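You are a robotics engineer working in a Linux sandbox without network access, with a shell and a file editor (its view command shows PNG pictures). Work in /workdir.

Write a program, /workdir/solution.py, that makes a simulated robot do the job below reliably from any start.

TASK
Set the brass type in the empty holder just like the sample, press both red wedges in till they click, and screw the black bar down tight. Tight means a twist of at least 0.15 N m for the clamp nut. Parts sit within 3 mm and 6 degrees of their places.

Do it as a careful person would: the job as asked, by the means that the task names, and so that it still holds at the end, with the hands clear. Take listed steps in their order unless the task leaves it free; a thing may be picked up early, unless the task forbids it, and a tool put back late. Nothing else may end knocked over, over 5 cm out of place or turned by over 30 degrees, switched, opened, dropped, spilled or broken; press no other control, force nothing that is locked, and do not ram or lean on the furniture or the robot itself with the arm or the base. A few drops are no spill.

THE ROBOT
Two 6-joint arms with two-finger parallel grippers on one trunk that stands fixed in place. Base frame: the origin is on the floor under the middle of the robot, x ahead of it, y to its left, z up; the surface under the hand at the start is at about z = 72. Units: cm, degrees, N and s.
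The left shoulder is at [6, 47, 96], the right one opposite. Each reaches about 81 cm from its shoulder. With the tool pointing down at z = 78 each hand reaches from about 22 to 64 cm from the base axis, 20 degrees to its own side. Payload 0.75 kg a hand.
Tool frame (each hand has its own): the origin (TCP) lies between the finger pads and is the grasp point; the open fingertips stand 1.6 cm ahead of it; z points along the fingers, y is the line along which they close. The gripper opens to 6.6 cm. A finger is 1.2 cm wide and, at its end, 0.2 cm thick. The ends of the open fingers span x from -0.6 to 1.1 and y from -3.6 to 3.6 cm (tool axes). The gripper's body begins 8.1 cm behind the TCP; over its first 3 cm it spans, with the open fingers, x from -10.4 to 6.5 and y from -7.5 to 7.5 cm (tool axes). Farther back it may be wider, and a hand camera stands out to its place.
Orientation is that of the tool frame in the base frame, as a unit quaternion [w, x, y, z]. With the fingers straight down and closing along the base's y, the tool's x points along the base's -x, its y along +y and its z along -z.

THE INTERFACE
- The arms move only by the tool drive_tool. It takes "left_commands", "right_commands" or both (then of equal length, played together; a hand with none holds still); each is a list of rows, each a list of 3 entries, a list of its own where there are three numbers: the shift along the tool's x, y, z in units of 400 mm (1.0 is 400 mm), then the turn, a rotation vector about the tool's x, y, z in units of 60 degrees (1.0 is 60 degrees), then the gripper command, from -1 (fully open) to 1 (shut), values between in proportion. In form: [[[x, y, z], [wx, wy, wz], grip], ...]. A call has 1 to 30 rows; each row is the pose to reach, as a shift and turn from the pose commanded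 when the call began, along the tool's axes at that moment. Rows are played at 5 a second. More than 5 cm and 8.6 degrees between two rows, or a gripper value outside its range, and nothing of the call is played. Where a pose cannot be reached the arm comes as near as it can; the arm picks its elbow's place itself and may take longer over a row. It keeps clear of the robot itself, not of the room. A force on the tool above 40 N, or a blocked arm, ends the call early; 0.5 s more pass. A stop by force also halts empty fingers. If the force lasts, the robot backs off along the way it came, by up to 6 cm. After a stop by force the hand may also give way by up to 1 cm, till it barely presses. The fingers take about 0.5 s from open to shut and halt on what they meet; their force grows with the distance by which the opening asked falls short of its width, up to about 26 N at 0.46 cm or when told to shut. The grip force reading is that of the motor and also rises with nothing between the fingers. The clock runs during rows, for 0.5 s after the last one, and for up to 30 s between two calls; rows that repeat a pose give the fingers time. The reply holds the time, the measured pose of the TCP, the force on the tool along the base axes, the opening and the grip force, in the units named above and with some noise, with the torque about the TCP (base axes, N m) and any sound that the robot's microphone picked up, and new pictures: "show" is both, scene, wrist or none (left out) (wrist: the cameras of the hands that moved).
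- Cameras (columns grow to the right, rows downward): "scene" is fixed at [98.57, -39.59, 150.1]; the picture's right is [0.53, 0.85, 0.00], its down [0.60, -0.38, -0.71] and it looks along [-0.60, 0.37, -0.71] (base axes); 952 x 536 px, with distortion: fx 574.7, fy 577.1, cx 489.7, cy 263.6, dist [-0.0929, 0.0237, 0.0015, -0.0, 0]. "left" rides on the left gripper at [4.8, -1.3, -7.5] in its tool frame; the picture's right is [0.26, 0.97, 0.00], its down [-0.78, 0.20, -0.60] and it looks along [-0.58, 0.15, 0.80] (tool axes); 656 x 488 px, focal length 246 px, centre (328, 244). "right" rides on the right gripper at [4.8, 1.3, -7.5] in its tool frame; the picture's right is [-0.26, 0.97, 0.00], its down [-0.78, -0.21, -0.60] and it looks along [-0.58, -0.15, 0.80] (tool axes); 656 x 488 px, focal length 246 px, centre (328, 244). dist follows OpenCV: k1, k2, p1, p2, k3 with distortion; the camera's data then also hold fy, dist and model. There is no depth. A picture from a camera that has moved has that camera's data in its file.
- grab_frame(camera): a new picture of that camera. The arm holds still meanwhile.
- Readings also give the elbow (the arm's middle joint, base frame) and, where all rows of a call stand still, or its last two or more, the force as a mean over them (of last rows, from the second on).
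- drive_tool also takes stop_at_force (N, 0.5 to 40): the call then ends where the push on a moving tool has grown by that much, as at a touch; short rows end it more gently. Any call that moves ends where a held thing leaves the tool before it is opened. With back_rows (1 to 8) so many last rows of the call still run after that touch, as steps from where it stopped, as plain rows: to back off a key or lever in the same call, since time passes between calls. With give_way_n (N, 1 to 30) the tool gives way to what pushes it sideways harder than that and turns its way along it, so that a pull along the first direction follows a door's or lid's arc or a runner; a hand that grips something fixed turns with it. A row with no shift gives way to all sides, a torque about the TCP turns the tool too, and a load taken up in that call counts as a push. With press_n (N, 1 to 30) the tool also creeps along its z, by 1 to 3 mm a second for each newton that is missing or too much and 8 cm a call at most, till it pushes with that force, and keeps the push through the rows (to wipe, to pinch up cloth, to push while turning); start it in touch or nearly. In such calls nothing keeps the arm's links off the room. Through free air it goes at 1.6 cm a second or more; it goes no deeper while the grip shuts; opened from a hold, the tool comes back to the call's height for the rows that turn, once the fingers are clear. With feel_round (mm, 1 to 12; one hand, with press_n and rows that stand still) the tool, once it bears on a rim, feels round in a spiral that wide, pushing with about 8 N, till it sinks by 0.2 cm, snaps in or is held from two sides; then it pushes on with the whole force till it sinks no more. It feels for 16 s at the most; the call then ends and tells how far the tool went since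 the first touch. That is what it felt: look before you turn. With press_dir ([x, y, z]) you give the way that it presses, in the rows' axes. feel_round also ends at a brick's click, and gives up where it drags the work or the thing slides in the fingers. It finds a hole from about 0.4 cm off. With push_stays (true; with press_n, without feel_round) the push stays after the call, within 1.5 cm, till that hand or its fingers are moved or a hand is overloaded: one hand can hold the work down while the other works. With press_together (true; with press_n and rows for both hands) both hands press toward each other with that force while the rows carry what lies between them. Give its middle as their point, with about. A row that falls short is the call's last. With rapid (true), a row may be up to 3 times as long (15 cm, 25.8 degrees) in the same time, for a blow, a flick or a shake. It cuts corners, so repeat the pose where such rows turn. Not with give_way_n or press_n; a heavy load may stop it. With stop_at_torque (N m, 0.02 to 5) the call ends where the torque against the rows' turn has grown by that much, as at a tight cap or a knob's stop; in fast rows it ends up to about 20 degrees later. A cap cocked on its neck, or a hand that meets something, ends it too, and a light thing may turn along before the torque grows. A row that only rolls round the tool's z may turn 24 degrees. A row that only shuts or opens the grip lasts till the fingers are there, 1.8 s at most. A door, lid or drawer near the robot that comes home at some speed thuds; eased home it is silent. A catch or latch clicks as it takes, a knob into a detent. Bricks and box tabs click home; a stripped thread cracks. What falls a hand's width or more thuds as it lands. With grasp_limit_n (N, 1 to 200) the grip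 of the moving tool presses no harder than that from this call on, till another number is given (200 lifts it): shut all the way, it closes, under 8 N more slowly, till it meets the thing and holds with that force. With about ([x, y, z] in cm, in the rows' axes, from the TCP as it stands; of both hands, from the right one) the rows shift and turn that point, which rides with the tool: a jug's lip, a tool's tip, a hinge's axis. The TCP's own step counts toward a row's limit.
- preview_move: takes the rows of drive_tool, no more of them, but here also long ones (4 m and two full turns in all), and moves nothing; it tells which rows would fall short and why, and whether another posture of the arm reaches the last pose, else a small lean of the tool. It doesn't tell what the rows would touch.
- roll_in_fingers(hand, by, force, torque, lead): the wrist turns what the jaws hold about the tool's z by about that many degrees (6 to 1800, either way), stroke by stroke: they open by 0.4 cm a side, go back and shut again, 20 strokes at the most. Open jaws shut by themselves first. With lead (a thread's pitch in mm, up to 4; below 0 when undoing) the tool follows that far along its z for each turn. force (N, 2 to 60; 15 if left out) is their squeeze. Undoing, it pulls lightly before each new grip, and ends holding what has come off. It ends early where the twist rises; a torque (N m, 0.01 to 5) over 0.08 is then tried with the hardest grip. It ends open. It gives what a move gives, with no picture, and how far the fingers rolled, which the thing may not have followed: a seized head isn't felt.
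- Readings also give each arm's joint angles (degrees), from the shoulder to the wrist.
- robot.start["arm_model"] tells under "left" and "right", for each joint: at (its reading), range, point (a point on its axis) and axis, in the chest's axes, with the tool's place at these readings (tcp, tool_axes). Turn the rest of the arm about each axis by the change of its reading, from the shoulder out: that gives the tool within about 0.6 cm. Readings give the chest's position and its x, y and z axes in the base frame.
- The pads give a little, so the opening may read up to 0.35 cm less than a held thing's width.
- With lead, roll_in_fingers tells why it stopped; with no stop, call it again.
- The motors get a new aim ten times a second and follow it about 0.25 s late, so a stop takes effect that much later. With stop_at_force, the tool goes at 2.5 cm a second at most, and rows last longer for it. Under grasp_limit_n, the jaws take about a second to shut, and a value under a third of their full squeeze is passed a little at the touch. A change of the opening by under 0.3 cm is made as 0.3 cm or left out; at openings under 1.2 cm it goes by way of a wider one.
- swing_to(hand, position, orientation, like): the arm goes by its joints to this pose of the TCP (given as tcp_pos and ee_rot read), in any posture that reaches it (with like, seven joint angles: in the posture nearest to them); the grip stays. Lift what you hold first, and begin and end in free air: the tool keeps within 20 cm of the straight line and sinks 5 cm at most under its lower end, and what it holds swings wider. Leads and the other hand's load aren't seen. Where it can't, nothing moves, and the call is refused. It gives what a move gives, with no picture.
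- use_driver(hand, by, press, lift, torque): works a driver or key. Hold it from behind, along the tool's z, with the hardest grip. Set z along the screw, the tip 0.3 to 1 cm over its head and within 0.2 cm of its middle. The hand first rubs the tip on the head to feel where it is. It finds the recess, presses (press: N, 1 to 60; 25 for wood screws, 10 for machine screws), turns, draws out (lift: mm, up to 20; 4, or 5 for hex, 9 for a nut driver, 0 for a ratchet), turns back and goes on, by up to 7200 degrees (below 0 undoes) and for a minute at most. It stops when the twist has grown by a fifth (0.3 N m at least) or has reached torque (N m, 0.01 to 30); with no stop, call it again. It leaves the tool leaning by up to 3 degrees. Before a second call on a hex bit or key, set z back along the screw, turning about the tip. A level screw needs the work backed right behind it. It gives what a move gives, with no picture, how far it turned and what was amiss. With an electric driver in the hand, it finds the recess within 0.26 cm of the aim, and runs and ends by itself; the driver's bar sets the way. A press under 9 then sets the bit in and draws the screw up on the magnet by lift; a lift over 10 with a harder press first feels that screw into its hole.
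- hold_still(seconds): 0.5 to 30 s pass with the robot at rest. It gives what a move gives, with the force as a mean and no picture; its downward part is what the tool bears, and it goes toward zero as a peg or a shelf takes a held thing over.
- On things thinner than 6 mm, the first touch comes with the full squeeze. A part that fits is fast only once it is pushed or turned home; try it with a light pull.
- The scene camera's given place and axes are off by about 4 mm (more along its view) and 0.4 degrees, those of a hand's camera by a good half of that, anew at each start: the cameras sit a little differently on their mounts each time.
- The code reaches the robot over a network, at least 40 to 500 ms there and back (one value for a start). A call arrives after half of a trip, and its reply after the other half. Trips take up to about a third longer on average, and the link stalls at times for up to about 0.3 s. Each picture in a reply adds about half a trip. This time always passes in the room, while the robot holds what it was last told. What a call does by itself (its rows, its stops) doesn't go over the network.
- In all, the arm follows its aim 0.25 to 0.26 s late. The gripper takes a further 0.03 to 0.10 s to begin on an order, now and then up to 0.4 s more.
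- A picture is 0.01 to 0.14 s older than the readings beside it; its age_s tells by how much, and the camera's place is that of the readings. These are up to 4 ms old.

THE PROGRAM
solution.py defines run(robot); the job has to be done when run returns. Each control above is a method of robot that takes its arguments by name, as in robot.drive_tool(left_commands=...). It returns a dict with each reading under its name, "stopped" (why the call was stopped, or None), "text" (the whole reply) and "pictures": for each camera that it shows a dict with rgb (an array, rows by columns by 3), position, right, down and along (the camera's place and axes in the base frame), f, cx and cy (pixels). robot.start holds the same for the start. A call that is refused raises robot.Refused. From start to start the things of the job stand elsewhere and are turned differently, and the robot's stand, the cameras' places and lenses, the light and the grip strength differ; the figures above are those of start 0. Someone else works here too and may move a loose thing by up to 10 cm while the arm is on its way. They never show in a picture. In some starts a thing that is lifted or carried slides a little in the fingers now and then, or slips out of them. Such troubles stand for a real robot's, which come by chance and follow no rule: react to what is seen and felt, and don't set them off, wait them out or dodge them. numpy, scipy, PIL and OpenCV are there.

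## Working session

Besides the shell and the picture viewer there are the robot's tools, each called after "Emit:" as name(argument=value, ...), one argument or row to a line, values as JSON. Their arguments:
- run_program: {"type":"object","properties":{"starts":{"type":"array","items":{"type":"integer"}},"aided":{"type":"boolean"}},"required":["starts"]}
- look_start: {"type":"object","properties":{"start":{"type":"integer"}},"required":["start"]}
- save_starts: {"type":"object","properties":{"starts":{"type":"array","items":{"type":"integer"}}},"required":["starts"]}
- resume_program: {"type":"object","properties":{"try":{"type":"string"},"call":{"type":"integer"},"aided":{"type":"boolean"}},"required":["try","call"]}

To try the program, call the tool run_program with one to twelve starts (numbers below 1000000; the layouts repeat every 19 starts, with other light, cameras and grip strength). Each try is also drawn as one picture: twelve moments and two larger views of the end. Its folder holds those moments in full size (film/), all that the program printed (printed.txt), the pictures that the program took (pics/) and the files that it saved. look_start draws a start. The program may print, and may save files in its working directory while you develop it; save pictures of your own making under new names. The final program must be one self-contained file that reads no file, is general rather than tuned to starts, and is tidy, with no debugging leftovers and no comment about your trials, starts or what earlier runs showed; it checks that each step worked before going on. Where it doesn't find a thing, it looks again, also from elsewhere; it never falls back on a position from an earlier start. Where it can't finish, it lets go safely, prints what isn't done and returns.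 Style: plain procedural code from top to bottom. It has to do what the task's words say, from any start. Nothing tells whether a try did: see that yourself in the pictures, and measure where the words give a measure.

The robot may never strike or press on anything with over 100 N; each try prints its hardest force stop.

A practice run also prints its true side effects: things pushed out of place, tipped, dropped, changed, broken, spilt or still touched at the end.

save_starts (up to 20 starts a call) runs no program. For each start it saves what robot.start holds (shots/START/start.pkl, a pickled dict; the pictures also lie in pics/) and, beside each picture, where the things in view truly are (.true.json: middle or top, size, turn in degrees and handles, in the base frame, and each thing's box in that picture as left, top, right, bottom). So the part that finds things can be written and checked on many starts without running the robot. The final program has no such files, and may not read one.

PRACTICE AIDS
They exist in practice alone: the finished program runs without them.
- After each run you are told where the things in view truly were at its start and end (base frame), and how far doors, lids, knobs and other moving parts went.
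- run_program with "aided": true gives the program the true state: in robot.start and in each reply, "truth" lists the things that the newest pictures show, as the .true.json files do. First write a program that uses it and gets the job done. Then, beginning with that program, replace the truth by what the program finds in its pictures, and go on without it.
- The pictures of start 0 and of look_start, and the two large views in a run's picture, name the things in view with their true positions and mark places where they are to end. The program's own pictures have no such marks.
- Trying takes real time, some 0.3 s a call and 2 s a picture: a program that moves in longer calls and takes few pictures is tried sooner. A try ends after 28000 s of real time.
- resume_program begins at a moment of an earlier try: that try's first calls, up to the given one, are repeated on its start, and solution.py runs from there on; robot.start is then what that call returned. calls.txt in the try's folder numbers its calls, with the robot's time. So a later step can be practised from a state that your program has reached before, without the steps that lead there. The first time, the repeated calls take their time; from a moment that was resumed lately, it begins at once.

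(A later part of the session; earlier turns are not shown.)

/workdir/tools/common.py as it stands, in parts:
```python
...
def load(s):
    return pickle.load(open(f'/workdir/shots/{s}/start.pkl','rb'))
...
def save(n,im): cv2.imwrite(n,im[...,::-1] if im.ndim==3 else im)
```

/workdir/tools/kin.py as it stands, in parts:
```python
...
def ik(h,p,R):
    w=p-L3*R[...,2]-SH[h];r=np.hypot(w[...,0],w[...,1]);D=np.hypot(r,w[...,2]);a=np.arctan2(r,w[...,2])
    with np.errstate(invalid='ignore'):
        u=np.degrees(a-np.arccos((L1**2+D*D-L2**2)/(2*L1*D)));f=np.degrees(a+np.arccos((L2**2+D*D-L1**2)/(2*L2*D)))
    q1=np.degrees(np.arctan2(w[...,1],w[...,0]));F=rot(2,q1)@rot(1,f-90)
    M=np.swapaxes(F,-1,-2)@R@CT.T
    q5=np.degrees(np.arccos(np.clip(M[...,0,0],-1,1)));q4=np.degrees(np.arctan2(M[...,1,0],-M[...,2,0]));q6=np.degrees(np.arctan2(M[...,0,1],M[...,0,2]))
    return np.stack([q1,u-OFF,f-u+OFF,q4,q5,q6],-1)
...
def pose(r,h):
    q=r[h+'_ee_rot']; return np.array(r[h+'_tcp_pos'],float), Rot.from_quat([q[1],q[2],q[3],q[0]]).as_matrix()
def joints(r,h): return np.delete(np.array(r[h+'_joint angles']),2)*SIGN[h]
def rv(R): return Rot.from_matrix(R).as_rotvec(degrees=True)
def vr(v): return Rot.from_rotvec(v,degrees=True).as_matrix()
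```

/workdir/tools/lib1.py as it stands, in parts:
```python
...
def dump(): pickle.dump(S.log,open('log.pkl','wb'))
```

View /workdir/v/m.png

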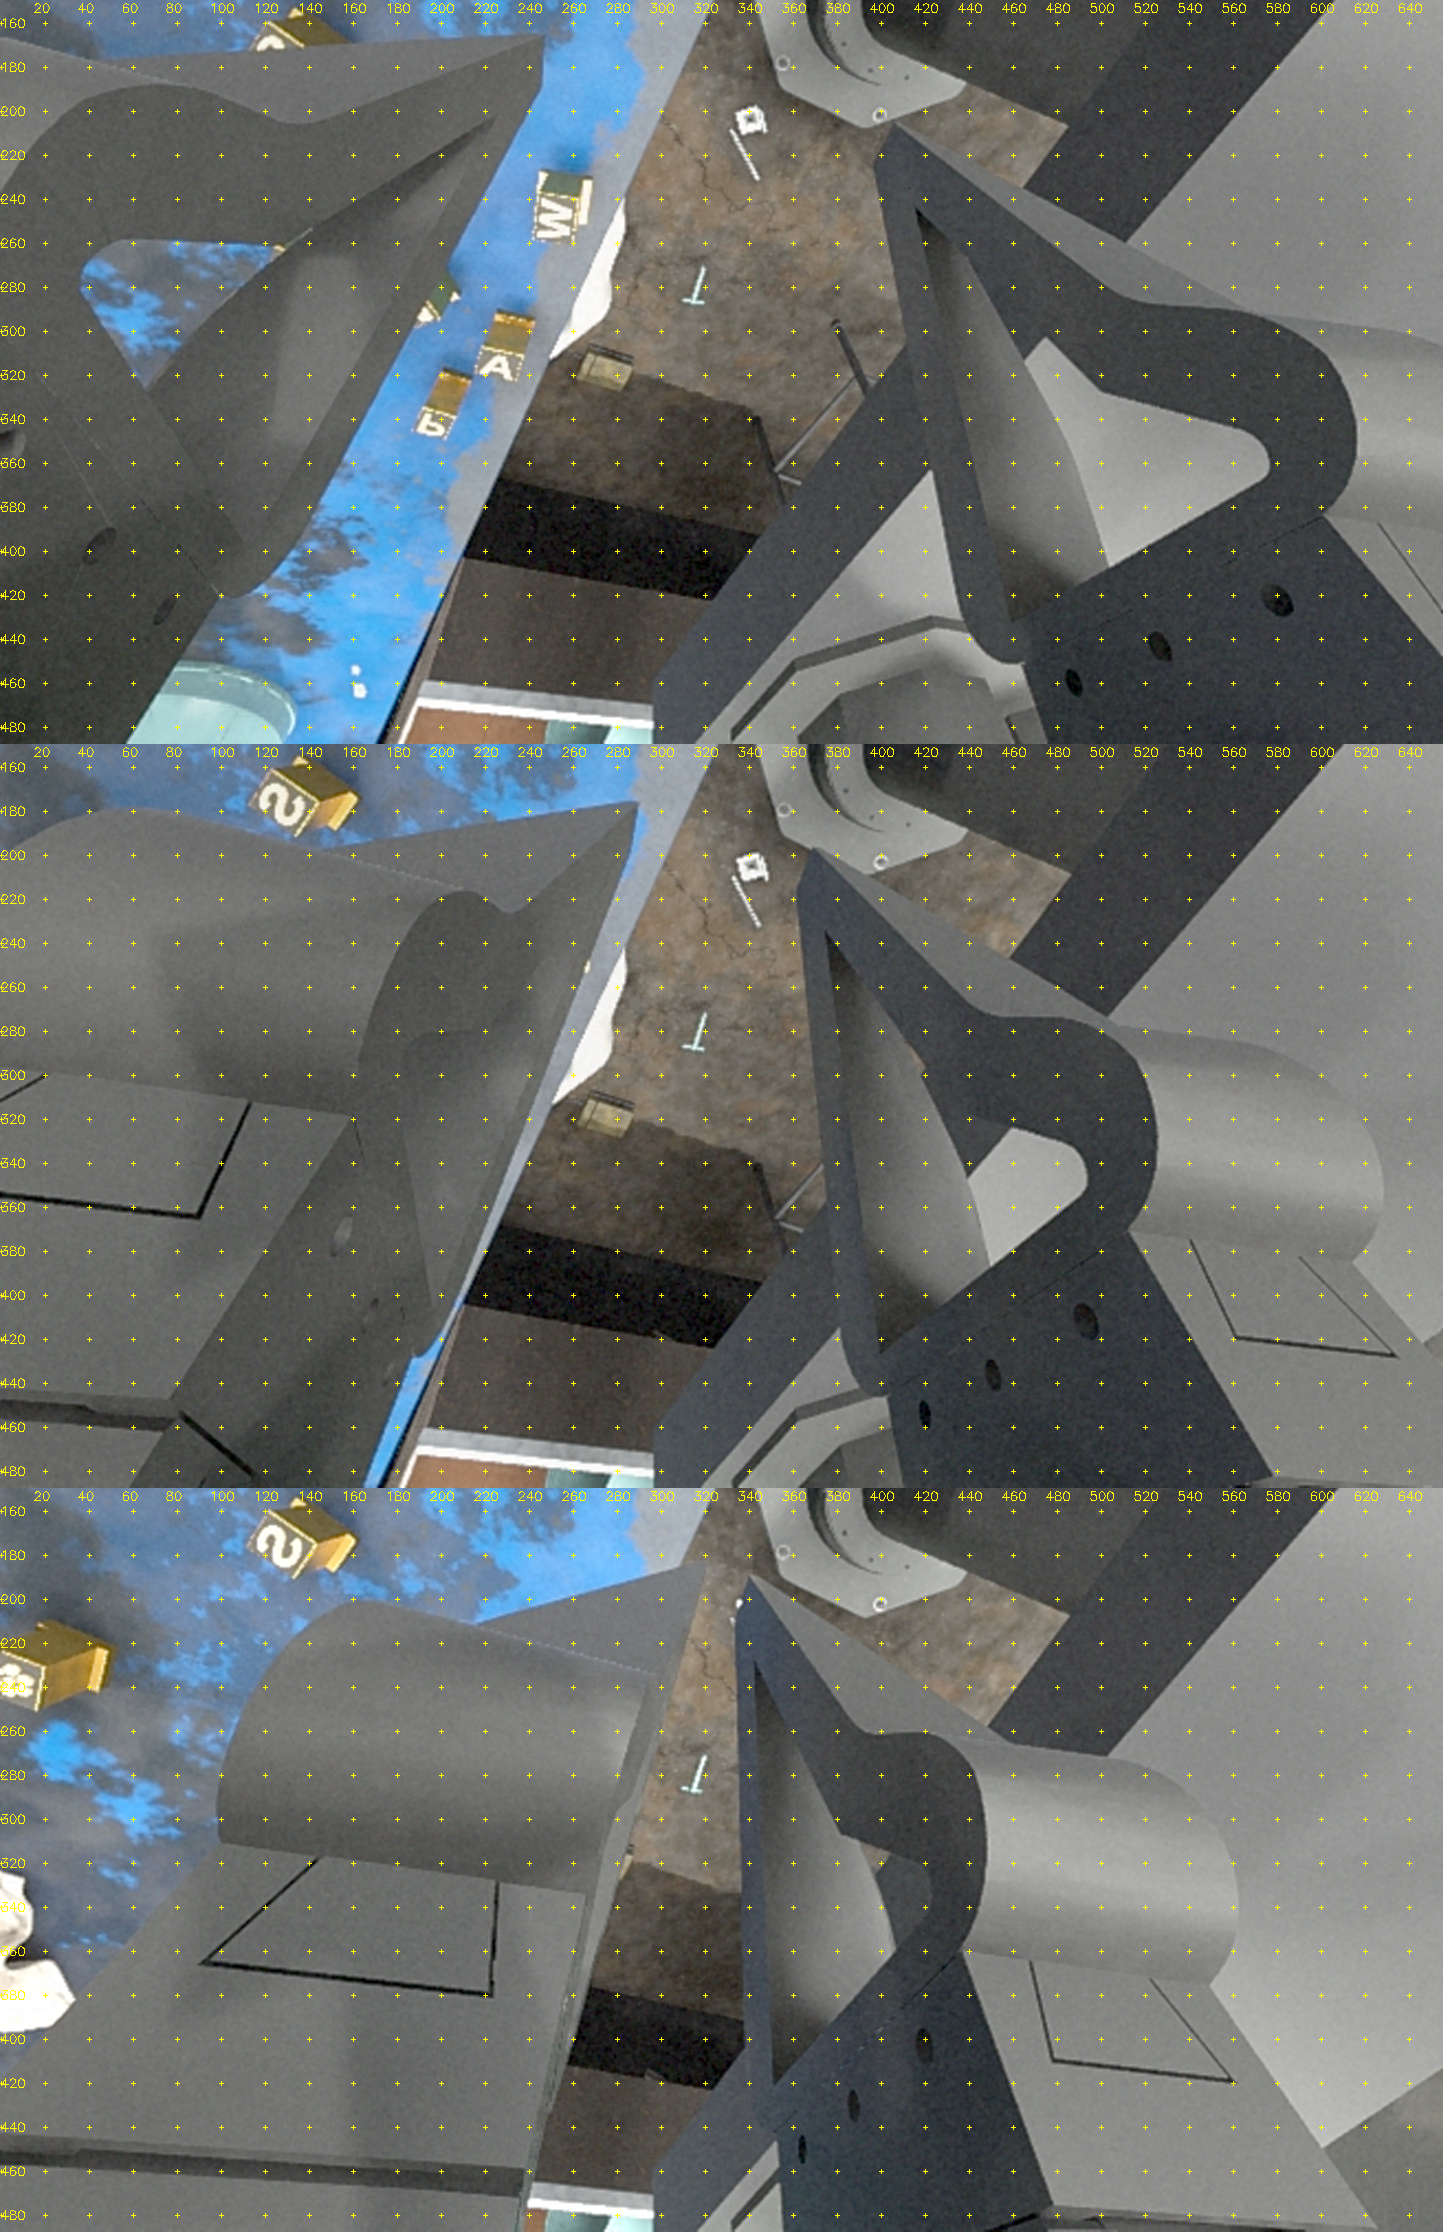

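```bash
cd /workdir; cat > tools/d.py <<'E'
import sys; sys.path.insert(0,'tools')
from kin import *; from common import *
C=np.array([4.75,-1.28,-7.44]);A=np.array([[0.2553, 0.9669, 0.0], [-0.7757, 0.2047, -0.597], [-0.577, 0.1525, 0.8024]])
def ray(u,v): return np.array([(u-328)/246.1,(v-244)/246.1,1])@A
def ony(u,v,y): d=ray(u,v); return C+d*(y-C[1])/d[1]
for u,v in [(404,205),(397,225),(436,430),(445,446),(460,450),(500,277),(515,286),(560,290),(590,305),(610,325),(616,350),(612,372),(601,385),(656,447),(467,451),(475,488),(416,243),(580,422),(526,443),(487,460)]: print('in',(u,v),ony(u,v,3.295).round(2))
for u,v in [(369,197),(362,216),(526,330),(512,371),(403,446),(493,412),(450,436),(419,454)]: print('in2',(u,v),ony(u,v,1.655).round(2))
for u,v in [(247,165),(246,189),(135,205),(100,421)]: print('in-',(u,v),ony(u,v,-3.295).round(2))
def tri(obs):
    M=[];b=[]
    for (u,v),dy in obs:
        d=ray(u,v);d/=np.linalg.norm(d);P=np.eye(3)-np.outer(d,d);M.append(P);b.append(P@(C-[0,dy,0]))
    x,res,*_=np.linalg.lstsq(np.vstack(M),np.hstack(b),rcond=None);return x.round(2),np.sqrt(res).round(2)
print('tipA',tri([((404,205),3.295),((369,197),1.655),((340,190),.4)]))
print('tipB',tri([((397,225),3.295),((362,216),1.655),((334,208),.4)]))
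print('hole',tri([((580,422),3.295),((493,412),1.655),((419,403),.4)]))
print('knee',tri([((601,385),3.295),((512,371),1.655),((437,360),.4)]))
print('outer knee',tri([((614,385),1.655),((550,376),.4)]))
print('outer bump',tri([((628,355),1.655),((562,340),.4)]))
print('outer knee mirrored',ony(99,310,-3.4),ony(99,310,-3.0))
for s in range(19):
    d=load(s);o=[]
    for h in ('left','right'):
        p,R=pose(d,h);c=d['pictures'][h];o+=[(R.T@(c['position']-p)).round(2),(R.T@c['along']).round(3)]
    print(s,*o)
ims=[np.vstack([cv2.resize(load(s)['pictures'][h]['rgb'][145:245,x:x+70],None,fx=2.5,fy=2.5) for h,x in (('left',200),('left',380),('right',200),('right',380))]) for s in range(10)]
im=np.hstack(ims);im[::125]=255;im[:,::175]=255;im[::5,110::175]=255
save('v/m.png',im)
E
python3 tools/d.py
```

```text
in (404, 205) [0.65 3.3  2.36]
in (397, 225) [-0.25  3.3   2.08]
in (436, 430) [-1.82  3.3  -5.24]
in (445, 446) [-1.66  3.3  -5.61]
in (460, 450) [-1.17  3.3  -5.8 ]
in (500, 277) [ 2.06  3.3  -3.58]
in (515, 286) [ 2.19  3.3  -3.96]
in (560, 290) [ 2.75  3.3  -4.57]
in (590, 305) [ 2.9   3.3  -5.01]
in (610, 325) [ 2.89  3.3  -5.35]
in (616, 350) [ 2.71  3.3  -5.62]
in (612, 372) [ 2.47  3.3  -5.8 ]
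in (601, 385) [ 2.23  3.3  -5.87]
in (656, 447) [ 2.26  3.3  -6.56]
in (467, 451) [-0.95  3.3  -5.86]
in (475, 488) [-1.1   3.3  -6.41]
in (416, 243) [ 0.31  3.3  -0.04]
in (580, 422) [ 1.64  3.3  -6.13]
in (526, 443) [ 0.58  3.3  -6.11]
in (487, 460) [-0.48  3.3  -6.11]
in2 (369, 197) [0.62 1.66 2.36]
in2 (362, 216) [-0.31  1.66  2.28]
in2 (526, 330) [ 2.87  1.66 -5.7 ]
in2 (512, 371) [ 2.4   1.66 -5.96]
in2 (403, 446) [-0.67  1.66 -5.95]
in2 (493, 412) [ 1.83  1.66 -6.21]
in2 (450, 436) [ 0.84  1.66 -6.19]
in2 (419, 454) [-0.16  1.66 -6.18]
in- (247, 165) [ 1.16 -3.3   1.21]
in- (246, 189) [ 0.18 -3.3   1.31]
in- (135, 205) [ 2.68 -3.3  -4.61]
in- (100, 421) [ 0.11 -3.3  -6.18]
tipA (array([ 0.71, -0.08,  2.16]), array([0.04]))
tipB (array([-0.03, -0.17,  1.74]), array([0.07]))
hole (array([ 1.22,  0.62, -5.95]), array([0.01]))
knee (array([ 1.87,  0.67, -5.63]), array([0.01]))
outer knee (array([ 1.85,  2.63, -5.6 ]), array([0.01]))
outer bump (array([ 2.41,  2.53, -5.38]), array([0.04]))
outer knee mirrored [ 1.61864979 -3.4        -5.47318344] [ 2.20947059 -3.         -5.84428091]
0 [ 4.76 -1.25 -7.42] [-0.578  0.153  0.802] [ 4.88  1.41 -7.48] [-0.576 -0.151  0.803]
1 [ 4.75 -1.28 -7.41] [-0.578  0.153  0.802] [ 4.59  1.24 -7.45] [-0.578 -0.153  0.802]
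2 [ 4.76 -1.28 -7.45] [-0.578  0.153  0.802] [ 4.61  1.31 -7.48] [-0.576 -0.153  0.803]
3 [ 4.74 -1.27 -7.46] [-0.576  0.152  0.803] [ 4.89  1.33 -7.46] [-0.577 -0.153  0.802]
4 [ 4.76 -1.27 -7.42] [-0.578  0.154  0.802] [ 4.79  1.45 -7.49] [-0.577 -0.152  0.802]
5 [ 4.79 -1.29 -7.42] [-0.578  0.152  0.802] [ 4.62  1.38 -7.47] [-0.578 -0.153  0.802]
6 [ 4.76 -1.26 -7.44] [-0.577  0.152  0.802] [ 4.92  1.14 -7.47] [-0.577 -0.153  0.802]
7 [ 4.72 -1.28 -7.45] [-0.578  0.153  0.802] [ 4.85  1.41 -7.46] [-0.577 -0.153  0.803]
8 [ 4.78 -1.29 -7.43] [-0.577  0.153  0.802] [ 4.58  1.2  -7.46] [-0.577 -0.152  0.803]
9 [ 4.76 -1.28 -7.44] [-0.577  0.153  0.802] [ 4.72  1.42 -7.49] [-0.575 -0.153  0.804]
10 [ 4.81 -1.31 -7.45] [-0.578  0.153  0.802] [ 4.58  1.28 -7.47] [-0.578 -0.154  0.802]
11 [ 4.74 -1.25 -7.44] [-0.576  0.154  0.803] [ 4.92  1.2  -7.48] [-0.576 -0.151  0.803]
12 [ 4.8  -1.3  -7.42] [-0.577  0.152  0.803] [ 4.59  1.27 -7.47] [-0.576 -0.153  0.803]
13 [ 4.76 -1.29 -7.47] [-0.577  0.152  0.803] [ 4.63  1.28 -7.49] [-0.576 -0.152  0.803]
14 [ 4.8  -1.27 -7.41] [-0.577  0.154  0.802] [ 4.62  1.21 -7.49] [-0.577 -0.152  0.802]
15 [ 4.75 -1.27 -7.46] [-0.578  0.153  0.802] [ 4.82  1.44 -7.49] [-0.576 -0.151  0.803]
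16 [ 4.77 -1.29 -7.46] [-0.577  0.152  0.803] [ 4.62  1.22 -7.48] [-0.576 -0.151  0.804]
17 [ 4.77 -1.24 -7.39] [-0.576  0.153  0.803] [ 4.93  1.28 -7.47] [-0.575 -0.153  0.804]
18 [ 4.77 -1.28 -7.45] [-0.577  0.153  0.802] [ 4.65  1.14 -7.49] [-0.576 -0.154  0.803]
```

View /workdir/v/m.png

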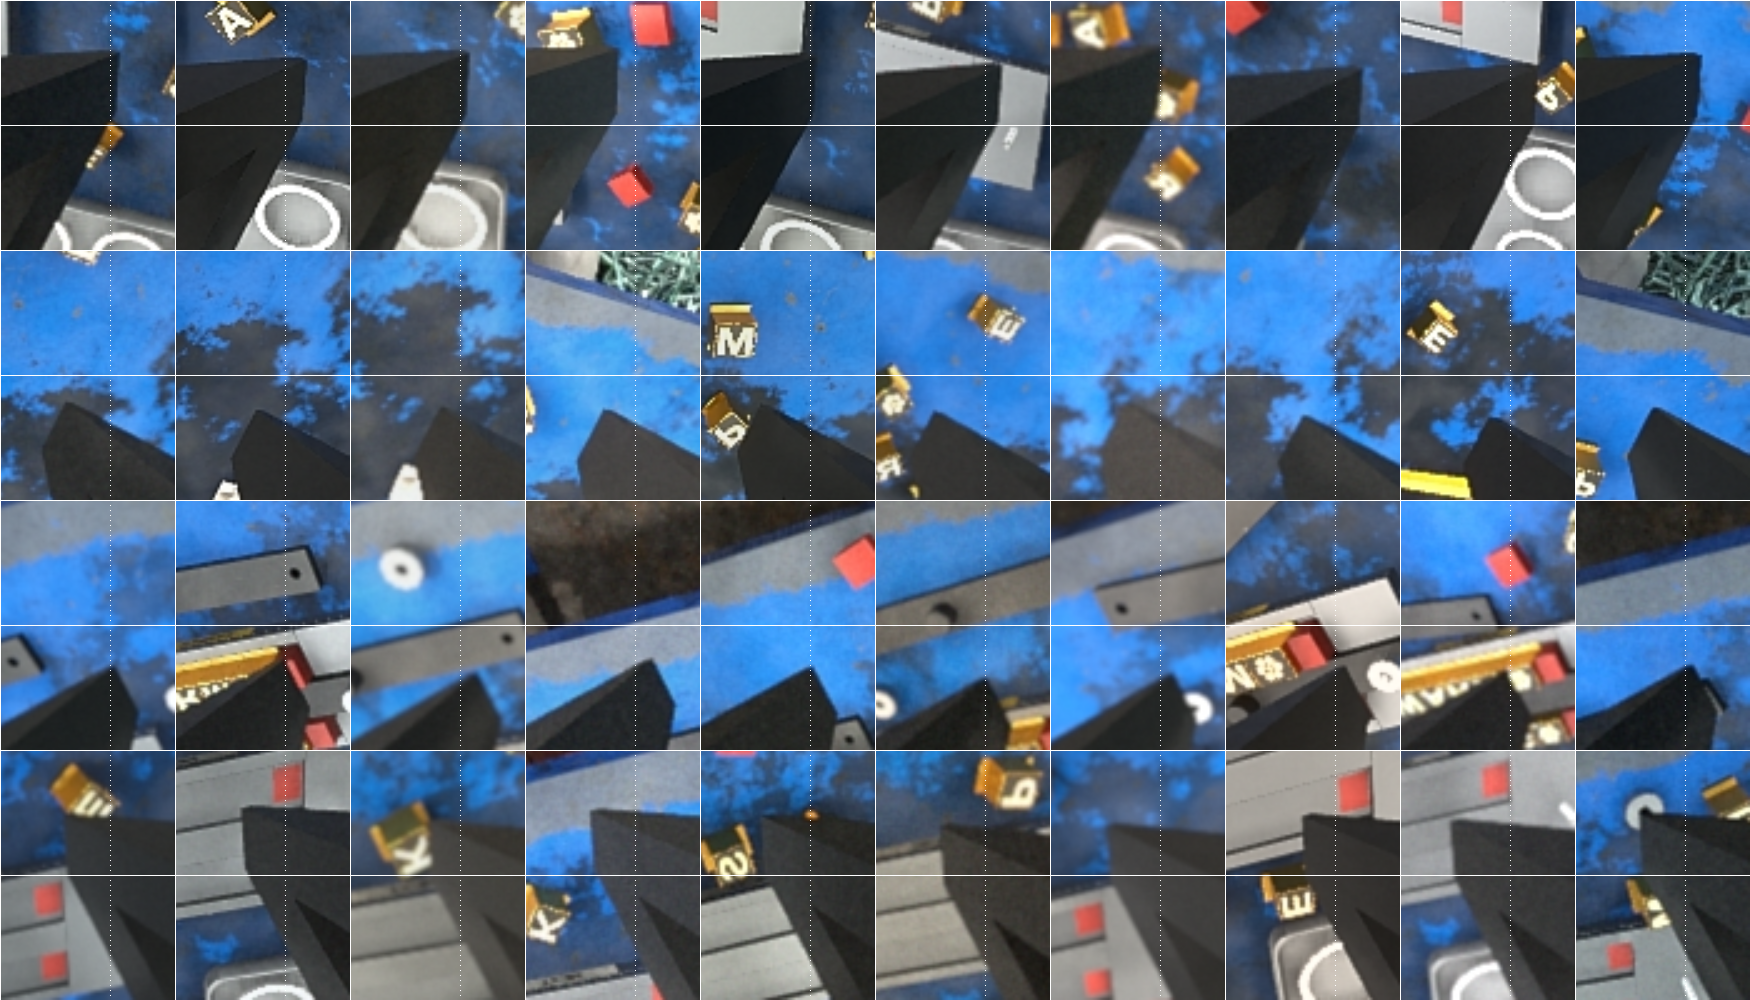

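```bash
cd /workdir; cat > tools/vis0.py <<'E'
from kin import *
def cam_of(p):
    return NS(c=np.array(p['position'],float),R=Rot.from_matrix(np.array([p['right'],p['down'],p['along']]).T).as_matrix(),f=np.array([p['f'],p.get('fy',p['f'])]),o=np.array([p['cx'],p['cy']])-.5,dist=p.get('dist'),rgb=p['rgb'])
def project(k,P):
    d=(P-k.c)@k.R; z=np.maximum(d[...,2:],.05); x=d[...,:2]/z
    if k.dist is not None:
        k1,k2,p1,p2,k3=k.dist;r2=np.minimum((x*x).sum(-1,keepdims=True),3);a,b=x[...,:1],x[...,1:]
        x=x*(1+k1*r2+k2*r2*r2)+np.concatenate([2*p1*a*b+p2*(r2+2*a*a),p1*(r2+2*b*b)+2*p2*a*b],-1)
    return x*k.f+k.o
def moved(k,x):
    n=NS(**vars(k));n.c=k.c+x[:3];n.R=vr(x[3:6])@k.R;return n
def sample(im,uv):
    uv=uv.astype(np.float32);return cv2.remap(im,uv[...,0],uv[...,1],cv2.INTER_LINEAR)
MOUNT={'left':(np.array([4.765,-1.275,-7.44]),Rot.from_matrix(np.array([[0.2553,0.9669,0.0],[-0.7757,0.2047,-0.597],[-0.577,0.1525,0.8024]]).T).as_matrix()),
       'right':(np.array([4.765,1.275,-7.44]),Rot.from_matrix(np.array([[-0.2553,0.9669,0.0],[-0.7757,-0.2047,-0.597],[-0.577,-0.1525,0.8024]]).T).as_matrix())}
FING=np.array([[.8,-.1,1.8],[-.3,-.1,1.8],[.8,.25,1.8],[-.3,.25,1.8],[1.9,.4,-3.7],[1.9,2.2,-3.7],[2.5,.5,-4.6],[2.5,2.7,-4.6],[2.5,.5,-5.7],[2.5,2.7,-5.7],[-1.2,.5,-5.7],[-1.2,2.7,-5.7],[2,.6,-7],[2,2.7,-7],[-1,.6,-7],[-1,2.7,-7]])
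def finger_mask(h,w,grow=8):
    c,R=MOUNT[h];k=NS(c=c,R=R,f=246.1,o=np.array([327.5,243.5]),dist=None);m=np.zeros((488,656),np.uint8)
    for s in (-1,1):
        P=(FING+[0,w/2,0])*[1,s,1]
        for part in (P[:6].tolist()+P[10:12].tolist(),P[4:]):
            cv2.fillConvexPoly(m,cv2.convexHull(np.clip(project(k,np.array(part)),-3000,3000).astype(np.int32)),1)
    return cv2.dilate(m,np.ones((2*grow+1,)*2,np.uint8))>0
SC=5.;X0,Y0=20.,-60.
GX,GY=np.meshgrid(X0+np.arange(280)/SC,Y0+np.arange(620)/SC,indexing='ij');G=np.stack([GX,GY,np.full_like(GX,72)],-1)
def paint(k,hide=None):
    im=k.rgb.astype(np.float32)
    ok=np.ones(im.shape[:2],np.float32) if hide is None else (~hide).astype(np.float32)
    if k.dist is None: im=cv2.GaussianBlur(im,(0,0),1.5)
    uv=project(k,G);t=sample(im,uv);ok=sample(ok,uv)>.99
    r,g,b=np.moveaxis(t,-1,0)
    ok&=(b>r-2)&(r<150)&(b>g-5)&(np.linalg.norm(G-k.c,axis=-1)<3.2*(k.c[2]-72))
    f=np.log(b+25)-.6*np.log(r+25)
    w=cv2.erode(ok.astype(np.float32),np.ones((3,3)))
    bl=lambda s:cv2.GaussianBlur(f*w,(0,0),s)/(cv2.GaussianBlur(w,(0,0),s)+1e-3)
    return (bl(.7)-bl(4))*w,w
def match(k,hide,ref,rad,half=12):
    f,w=paint(k,hide);F,W=ref;out=[]
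    cov=cv2.blur(w*W,(2*half+1,)*2);m=half+rad
    for i in range(m,f.shape[0]-m,8):
        for j in range(m,f.shape[1]-m,8):
            if cov[i,j]<.6: continue
            t=f[i-half:i+half+1,j-half:j+half+1]
            if t.std()<.01: continue
            c=cv2.matchTemplate(F[i-m:i+m+1,j-m:j+m+1],t,cv2.TM_CCORR_NORMED)
            a,b=np.unravel_index(c.argmax(),c.shape)
            if c[a,b]<.55 or min(a,b)==0 or max(a,b)==2*rad: continue
            da=.5*(c[a-1,b]-c[a+1,b])/(c[a-1,b]-2*c[a,b]+c[a+1,b]-1e-9);db=.5*(c[a,b-1]-c[a,b+1])/(c[a,b-1]-2*c[a,b]+c[a,b+1]-1e-9)
            out.append((*G[i,j],(a-rad+da)/SC,(b-rad+db)/SC,c[a,b]))
    return np.array(out).reshape(-1,6)
def locate(k,hide,ref):
    for rad in (12,5,3):
        M=match(k,hide,ref,rad)
        if len(M)<8: return None,len(M),0
        d=(M[:,:3]-k.c)@k.R;tgt=M[:,:2]+M[:,3:5];x=np.zeros(6)
        def res(x):
            n=moved(k,x);r=d@n.R.T;return (n.c+r*(72-n.c[2])/r[:,2:])[:,:2]-tgt
        for s in (1,.5,.25,.15,.1,.07,.07)[(0 if rad>5 else 2):]:
            r=res(x);J=np.stack([(res(x+1e-3*e)-r)/1e-3 for e in np.eye(6)],-1);w=1/(1+(r*r).sum(1)/s**2)
            H=np.einsum('n,nia,nib->ab',w,J,J)/s**2+np.diag([1,1,1,.2,.2,.2]);x=x-np.linalg.solve(H,np.einsum('n,nia,ni->a',w,J,r)/s**2)
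        k=moved(k,x)
    return k,len(M),np.median(np.linalg.norm(res(x),axis=1))
def tool_of(k,h):
    c,R=MOUNT[h];Rt=k.R@R.T;return k.c-Rt@c,Rt
E
cat > tools/e.py <<'E'
import sys; sys.path.insert(0,'tools')
from vis0 import *; from common import load,save
L=pickle.load(open('runs/004_start0/log.pkl','rb'))
ref=paint(cam_of(load(0)['pictures']['scene']));out={}
for i,r in enumerate(L):
    h=r['hand']
    if h not in r.get('pictures',{}) or r['tag']=='gripper': continue
    k=cam_of(r['pictures'][h]);t=time.time()
    k2,n,e=locate(k,finger_mask(h,r[h+'_width']),ref)
    if k2 is None: print(i,'fail',n);continue
    p,R=tool_of(k2,h);pm,Rm=pose(r,h);out[i]=k2
    print(i,h[0],n,'%.3f'%e,'%.2fs'%(time.time()-t),'dp',(p-pm).round(2),'dR',rv(R@Rm.T).round(1),'dq',(ik(h,p,R)-ik(h,pm,Rm)).round(1),joints(r,h).round(0))
    if i==3: save('v/m.png',np.clip(128+600*np.vstack([ref[0],paint(k2,finger_mask(h,6.59))[0]]),0,255).astype(np.uint8))
pickle.dump(out,open('v/cams4.pkl','wb'))
E
python3 tools/e.py
```

```text
2 l 288 0.061 0.23s dp [-0.27  1.2   1.15] dR [-3.   2.1  1.3] dq [ 1.8 -3.   4.1 -5.3 -0.5  2.8] [ -40.   42.   65.  -24.   46. -137.]
3 l 225 0.076 0.20s dp [-0.24  1.3   0.99] dR [-2.7  2.2  1.8] dq [ 1.6 -3.1  4.6 -5.9 -1.1  3.1] [ -43.   47.   66.  -17.   35. -151.]
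4 l 155 0.100 0.16s dp [-0.16  1.35  0.97] dR [-2.9  1.8  2.1] dq [ 1.4 -3.7  6.3 -7.7 -2.5  5.1] [ -44.   57.   59.  -26.   30. -141.]
5 l 76 0.046 0.11s dp [-0.01  1.04  1.24] dR [-2.9  1.2  1.9] dq [ 1.7 -2.9  4.6 -5.1 -0.8  3.4] [ -34.   56.   64.  -39.   49. -102.]
7 l 22 0.032 0.08s dp [-0.45  1.08  0.6 ] dR [-3.5  2.   1.9] dq [ 1.9 -3.1  5.2 -5.3 -3.2  3.1] [-47.  50.  74.   2.  47.  11.]
8 l 49 0.037 0.09s dp [-0.52  0.97  0.56] dR [-3.4  2.6  2.2] dq [ 1.9 -2.8  4.5 -5.4 -2.4  2.8] [-47.  50.  74.   5.  50.  34.]
9 l 132 0.035 0.14s dp [-0.27  0.99  0.85] dR [-2.7  2.2  2.2] dq [ 1.7 -2.3  3.4 -5.  -0.4  2.4] [ -38.   49.   72.  -18.   44. -134.]
11 l 105 0.072 0.13s dp [-0.44  1.45  0.43] dR [-1.9  2.7  3. ] dq [ 1.4 -2.5  3.1 -5.  -0.8  1.6] [-52.  34.  96.  30.  26. 131.]
12 l 54 0.058 0.09s dp [-0.4   1.52  0.39] dR [-1.5  1.7  3.6] dq [ 0.9 -2.3  3.4 -0.5 -0.9 -3.3] [-55.  37. 102.  48.  19. 109.]
14 l 106 0.034 0.12s dp [0.05 0.77 1.24] dR [-3.   1.8  2.7] dq [ 1.8 -2.4  3.4 -4.9 -0.2  2.6] [-40.  43.  84. -38.  52. -77.]
15 l 69 0.035 0.10s dp [0.32 0.92 1.3 ] dR [-3.3  1.   2.8] dq [ 2.  -2.4  3.9 -5.2 -0.2  3.7] [-36.  48.  84. -52.  54. -64.]
16 l 40 0.029 0.08s dp [-0.52  0.89  0.82] dR [-2.2  1.7  2.8] dq [ 1.1 -2.7  3.7 -4.2 -1.4  1.3] [ -49.   38.   92.  -10.   36. -149.]
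18 l 30 0.033 0.08s dp [-0.92  0.88  0.54] dR [-2.   1.9  2.1] dq [ 0.7 -2.9  4.3 -3.  -2.   0.1] [-56.  44.  82.  12.  54.  87.]
20 l 130 0.057 0.14s dp [-0.05  1.16  1.01] dR [-2.6  0.7  3. ] dq [ 2.3 -2.4  2.6 -4.7  0.6  2.8] [-28.  20. 116. -47.  34. -90.]
21 l 137 0.037 0.14s dp [0.02 1.4  0.97] dR [-2.9  0.   3. ] dq [ 2.4 -2.1  3.2 -5.7 -0.1  4.2] [-19.  38.  96. -46.  37. -89.]
22 l 160 0.044 0.15s dp [0.09 1.54 0.87] dR [-2.4 -0.3  3.1] dq [ 2.9 -1.5  1.9 -3.8  0.8  2.8] [ -6.  34. 107. -50.  39. -71.]
23 l 110 0.048 0.13s dp [0.18 1.54 0.83] dR [-1.8 -0.1  3.5] dq [ 3.1 -1.5  1.5 -2.4  1.   1.4] [ -6.  27. 121. -58.  34. -62.]
24 l 82 0.027 0.11s dp [0.13 1.45 0.66] dR [-2.7 -0.1  3.6] dq [ 3.2 -1.6  2.7 -6.8  1.2  5.9] [-22.  23. 127. -70.  26. -64.]
25 l 43 0.063 0.09s dp [0.27 1.73 0.84] dR [-2.3  0.3  3.7] dq [ 4.3 -1.3  0.9 -0.9  2.4  0.5] [ -4.  22. 133. -67.  32. -50.]
26 l 71 0.071 0.11s dp [0.12 1.69 0.7 ] dR [-1.4 -0.8  3.5] dq [ 3.7 -1.3  1.1 -2.   0.9  1.8] [  6.  23. 129. -58.  38. -50.]
27 l 206 0.048 0.19s dp [-0.05  1.53  1.04] dR [-3.2 -0.5  2.3] dq [ 2.6 -1.7  2.6 -4.5  0.2  3.3] [ -4.  48.  76. -38.  52. -86.]
28 l 119 0.035 0.14s dp [-0.09  1.23  1.08] dR [-3.2  0.7  2. ] dq [ 2.  -2.4  3.7 -5.1 -0.4  3.4] [ -23.   50.   71.  -35.   46. -106.]
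29 l 97 0.031 0.12s dp [-0.    1.16  0.98] dR [-2.4  1.5  2.8] dq [ 1.7 -2.4  3.3 -6.  -0.2  3.6] [ -40.   41.   92.  -38.   28. -114.]
31 l 93 0.057 0.12s dp [-0.52  0.81  1.1 ] dR [-2.9  3.4  1.7] dq [ 2.3 -2.1  1.3 -5.1  1.7  2.4] [ -44.   17.   97.   -7.   58. -142.]
32 l 84 0.034 0.12s dp [-0.7   0.95  0.95] dR [-3.4  2.8  1.6] dq [ 2.3 -2.8  2.7 -5.2  0.3  2.8] [ -44.   17.   97.   -7.   58. -142.]
33 l 102 0.037 0.12s dp [-0.67  0.82  1.01] dR [-3.1  2.9  1.6] dq [ 2.1 -2.5  2.1 -4.9  0.8  2.4] [ -44.   17.   97.   -7.   58. -142.]
34 l 111 0.034 0.13s dp [-0.65  0.81  1.03] dR [-3.1  3.   1.7] dq [ 2.1 -2.5  2.  -5.   0.9  2.3] [ -44.   16.   97.   -7.   58. -142.]
35 l 146 0.038 0.15s dp [-0.6   0.71  1.02] dR [-2.8  3.2  1.7] dq [ 2.  -2.1  1.5 -4.8  1.4  2. ] [ -44.   16.   97.   -7.   58. -142.]
36 l 206 0.035 0.18s dp [-0.57  0.7   1.06] dR [-2.7  3.2  1.8] dq [ 2.  -2.1  1.3 -4.7  1.5  1.9] [ -44.   16.   97.   -7.   58. -142.]
37 l 134 0.045 0.15s dp [-0.55  0.78  1.08] dR [-3.1  3.2  1.7] dq [ 2.3 -2.3  1.6 -5.1  1.3  2.4] [ -44.   16.   97.   -7.   58. -142.]
43 r 23 0.072 0.09s dp [-1.17  1.15  0.52] dR [-0.7 -2.2 -1.1] dq [ 2.8 -1.7  2.3 -4.8 -3.1  6.7] [ 34.  40.  86.  19.  34. -39.]
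44 r 48 0.031 0.10s dp [-1.39  1.63  0.33] dR [ 2.  -1.1  0.9] dq [ 2.3 -0.8  1.3 -1.9 -2.2  3.7] [ 48.  38.  93. -22.  31.  45.]
45 r 141 0.195 0.19s dp [-0.53  1.51  0.32] dR [2.1 1.3 0.4] dq [ 0.9  0.2 -1.4  3.5  0.3 -1.7] [ 45.  17. 110. -21.  43.  58.]
46 r 178 0.061 0.20s dp [-0.76  0.5   0.12] dR [-0.3 -2.3 -1. ] dq [ 1.4 -2.3  3.9  0.6 -4.5 -0.1] [ 14.  27.  94.  34.  48. 103.]
47 r 128 0.057 0.15s dp [-0.71  0.42  0.04] dR [-0.7 -1.9 -1.1] dq [ 1.3 -1.8  3.4  0.9 -4.2 -0.3] [14. 33. 96. 39. 41. 96.]
49 r 118 0.083 0.14s dp [-0.79  0.5   0.  ] dR [-0.8 -2.  -1.2] dq [ 1.7 -1.7  3.3  1.3 -4.4 -0.1] [ 16.  34. 104.  41.  37.  78.]
50 r 94 0.142 0.14s dp [-1.04  0.09 -0.15] dR [-1.9 -1.4 -0.4] dq [ 1.6 -1.5  3.2  4.2 -3.7 -3.9] [  8.  25. 124.  65.  26.  68.]
51 r 97 0.080 0.13s dp [-0.83  0.32 -0.01] dR [-1.4 -1.  -0.8] dq [ 2.  -1.   1.8  1.  -3.2  0.5] [ 24.  28. 119.  66.  19.  81.]
53 r 56 0.049 0.10s dp [-1.47  1.6   0.28] dR [ 2.  -1.   1.3] dq [ 2.3 -1.   1.9 -4.1 -2.1  5.8] [  43.   39.   97.  -44.   25. -110.]
55 r 23 0.061 0.10s dp [-1.44  0.14 -0.24] dR [-2.7 -4.4 -0.4] dq [  4.   -1.2   4.8  28.8  -2.8 -27.3] [ 18.  24. 134.  96.  19.  45.]
```

```bash
cd /workdir; cat > tools/f.py <<'E'
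import sys; sys.path.insert(0,'tools')
from vis0 import *; from common import load,save
from scipy.optimize import least_squares
L=pickle.load(open('runs/004_start0/log.pkl','rb'));K=pickle.load(open('v/cams4.pkl','rb'))
ims=[]
def ortho(k,z,x0=45,x1=58,y0=-15,y1=15,s=30):
    X,Y=np.meshgrid(np.arange(x0,x1,1/s),np.arange(y0,y1,1/s),indexing='ij')
    im=sample(k.rgb,project(k,np.stack([X,Y,X*0+z],-1))).copy()
    for x in range(x0,x1):
        cv2.putText(im,str(x),(0,int((x-x0)*s)+4),0,.4,(255,255,0),1)
        for y in range(y0,y1): cv2.circle(im,(int((y-y0)*s),int((x-x0)*s)),1,(255,0,255),-1)
    for y in range(y0,y1): cv2.putText(im,str(y),(int((y-y0)*s)-6,10),0,.4,(255,255,0),1)
    return im
ims=[ortho(K[i],73.3) for i in (2,3,4,5,11,53)]
save('v/m.png',np.vstack([np.hstack(ims[i:i+2]) for i in (0,2,4)]))
E
python3 tools/f.py
```

```text
(no output)
```

View /workdir/v/m.png

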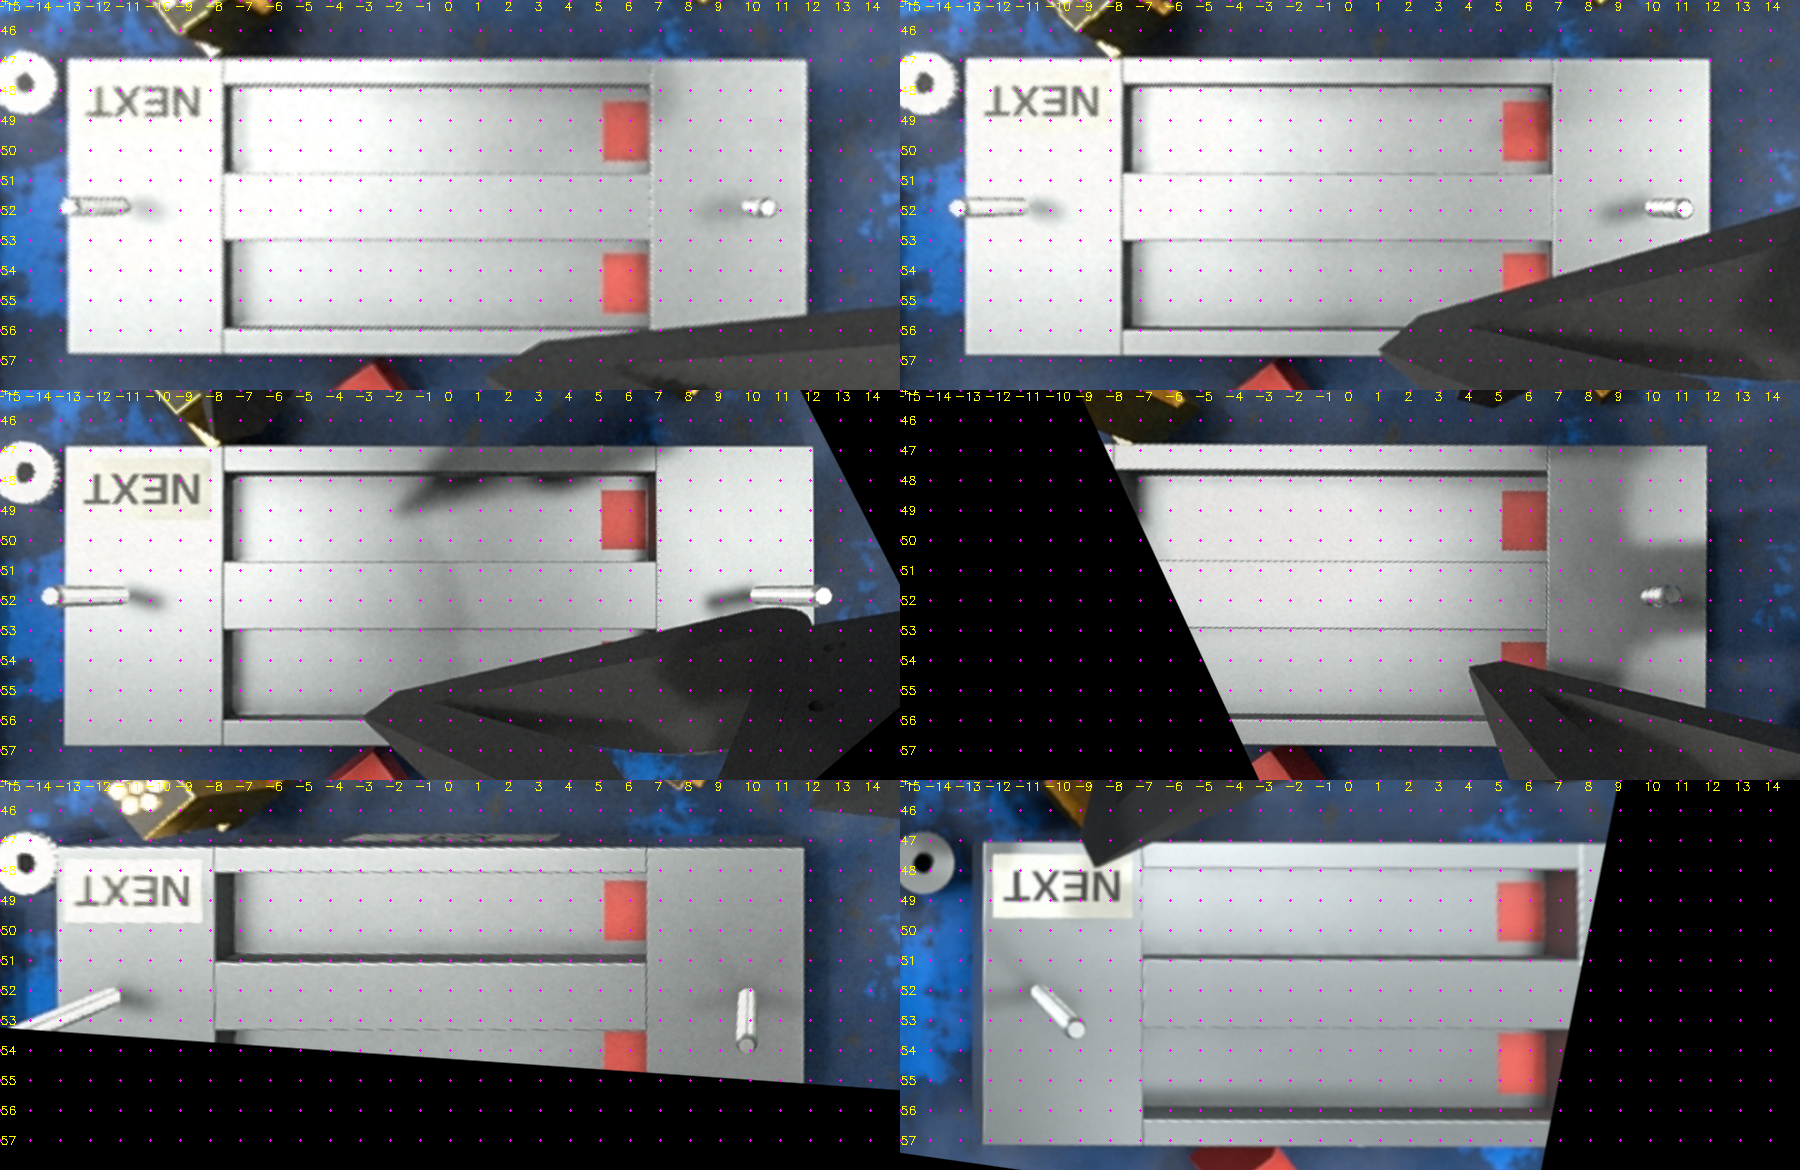

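```bash
cd /workdir; cat > tools/mv.py <<'E'
import sys; sys.path.insert(0,'/workdir/tools')
from vis0 import *; from common import load,save
from scipy.optimize import least_squares
def segpts(segs,n):
    P=[];T=[];C=[]
    for (a,b,c),m in zip(segs,n):
        a=np.array(a,float);b=np.array(b,float);t=np.linspace(.08,.92,m)[:,None];P.append(a+(b-a)*t);T.append(np.tile((b-a)/np.linalg.norm(b-a),(m,1)));C.append(np.tile(c,(m,1)))
    return np.vstack(P),np.vstack(T),np.vstack(C)
def search(k,P,T,C,rad,hide):
    uv=project(k,P);t=project(k,P+.01*T)-uv;t/=np.linalg.norm(t,axis=1,keepdims=True)+1e-9;n=t[:,::-1]*[1,-1]
    s=np.arange(-rad-2,rad+2.01,.5);im=k.rgb.astype(np.float32)
    pr=sum(sample(im,uv[:,None]+s[None,:,None]*n[:,None]+a*t[:,None]) for a in (-2,-1,0,1,2))/5
    f=(pr*C[:,None,:3]).sum(-1);g=(f[:,4:]-f[:,:-4]);line=(f[:,4:]+f[:,:-4])/2-f[:,2:-2]
    g=np.where(C[:,3:]==1,line*2,np.where(C[:,3:]==2,np.abs(g),g));s=s[2:-2]
    i=np.clip((g*np.exp(-.5*(s/(rad*.9))**2)).argmax(1),1,len(s)-2);r=np.arange(len(i));a,b,c=g[r,i-1],g[r,i],g[r,i+1]
    d=s[i]+.5*np.clip(.5*(a-c)/(a-2*b+c-1e-6),-1,1)
    ii=np.clip(uv.round().astype(int),0,[655,487]);ok=(b>10)&(b>=a)&(b>=c)&(uv>5).all(1)&(uv<[650,482]).all(1)&~hide[ii[:,1],ii[:,0]]
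    return uv+d[:,None]*n,n,ok
def multifit(model,p0,cams,hides,radii=(6,4,3,2,2),free=True,sig=(.15,.3),dens=3,fixed=()):
    names=[n for n in p0 if n not in fixed];x=np.array([p0[n] for n in names]+[0.]*6*len(cams));m=len(names);x0=x.copy()
    P=lambda x:NS(**{**p0,**dict(zip(names,x))})
    for rad in radii:
        obs=[]
        for j,k in enumerate(cams):
            k=moved(k,x[m+6*j:]);sg=model(P(x),k.c);n=[max(2,int(dens*np.linalg.norm(np.subtract(a,b)))) for a,b,c in sg]
            obs.append((k.c,n)+search(k,*segpts(sg,n),rad,hides[j]))
        def res(x):
            o=[]
            for j,(c,n,uv,nn,ok) in enumerate(obs):
                o.append(((project(moved(cams[j],x[m+6*j:]),segpts(model(P(x),c),n)[0])-uv)*nn).sum(1)[ok])
            return np.concatenate(o)
        for it in range(4):
            r=res(x);J=np.stack([(res(x+1e-4*e)-r)/1e-4 for e in np.eye(len(x))],1);w=1/(1+(r/(.15*rad+.1))**2)
            pw=np.r_[np.full(m,1.),np.tile(np.repeat(1/np.array(sig)**2,3),len(cams))*(1 if free else 1e6)]
            H=J.T@(J*w[:,None])+np.diag(pw);x=x-np.linalg.solve(H,J.T@(w*r)+pw*(x-x0))
    print('n',len(r),'med',np.median(np.abs(r)).round(2),{n:float(v.round(3)) for n,v in zip(names,x)})
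    return P(x),[moved(k,x[m+6*j:]) for j,k in enumerate(cams)]
def draw(k,sg,sc=3,box=None,pad=12):
    im=cv2.resize(k.rgb,None,fx=sc,fy=sc,interpolation=cv2.INTER_CUBIC);uv=(project(k,segpts(sg,[max(2,int(5*np.linalg.norm(np.subtract(a,b)))) for a,b,c in sg])[0])+.5)*sc-.5
    for u in uv: cv2.circle(im,tuple(np.clip(u.round(),-1e4,1e4).astype(int)),1,(0,255,0),-1)
    if box:
        c=np.clip(np.median(uv,0),box/2,np.array(im.shape[1::-1])-box/2).astype(int);im=im[c[1]-box//2:c[1]+box//2,c[0]-box//2:c[0]+box//2]
    return im
def loop(pts,c): return [(pts[i],pts[(i+1)%len(pts)],c) for i in range(len(pts))]
def rect(x0,x1,y0,y1,z,c): return loop([(x0,y0,z),(x1,y0,z),(x1,y1,z),(x0,y1,z)],c)
E
cat > tools/g.py <<'E'
from mv import *
L=pickle.load(open('runs/004_start0/log.pkl','rb'));K=pickle.load(open('v/cams4.pkl','rb'))
def model(p,c):
    X,Y=p.X,p.Y;s=rect(X-p.w,X+p.w,Y-p.l,Y+p.l,p.top,(1,0,0,0))
    for sg in (-1,1):
        xa,xb=sorted([X+sg*p.xi,X+sg*p.xo]);ya,yb=Y+p.y0,Y+p.y1
        top=rect(xa,xb,ya,yb,p.top,(-1,0,0,0));bot=rect(xa,xb,ya,yb,p.floor,(1,0,0,0));dz=(p.top-p.floor)/(c[2]-p.top)
        for e,vis in enumerate([c[1]-ya,xb-c[0],yb-c[1],c[0]-xa]):
            if vis*dz>.15: s+=[top[e],bot[e]] if e!=2 else [top[e]]
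            elif vis<0 and e!=2: s+=[top[e][:2]+((1,0,0,1),)]
        r=rect(X+sg*p.mx-p.mw,X+sg*p.mx+p.mw,Y+p.m0,Y+p.m1,p.floor,(1,-1,0,0));s+=[r[0],r[1],r[3]]+([r[2]] if c[1]<Y+6 else [])
    return s
ids=[2,3,4,5,9,11,12,14,15,53,29,43,47,20]
p,cams=multifit(model,dict(X=51.9,Y=-.5,w=4.85,l=12.1,top=73.8,floor=73.25,xi=1.1,xo=4.,y0=-6.95,y1=6.95,mx=2.55,mw=1.,m0=5.5,m1=6.9),[K[i] for i in ids],[finger_mask(L[i]['hand'],6.59) for i in ids],sig=(.03,.1))
for i,k in zip(ids,cams): print(i,(k.c-K[i].c).round(2),rv(k.R@K[i].R.T).round(2));K[i]=k
pickle.dump(K,open('v/cams4b.pkl','wb'))
save('v/m.png',np.hstack([draw(K[i],model(p,K[i].c),2)[:,:900] for i in (4,53)]))
E
PYTHONPATH=tools python3 tools/g.py
```

```text
Traceback (most recent call last):
  File "/workdir/tools/g.py", line 1, in <module>
    from mv import *
  File "/workdir/tools/mv.py", line 2, in <module>
    from vis0 import *; from common import load,save
    ^^^^^^^^^^^^^^^^^^
  File "/workdir/tools/vis0.py", line 1, in <module>
    from kin import *
  File "/workdir/tools/kin.py", line 1, in <module>
    import numpy as np, pickle, time, cv2
ModuleNotFoundError: No module named 'cv2'
```

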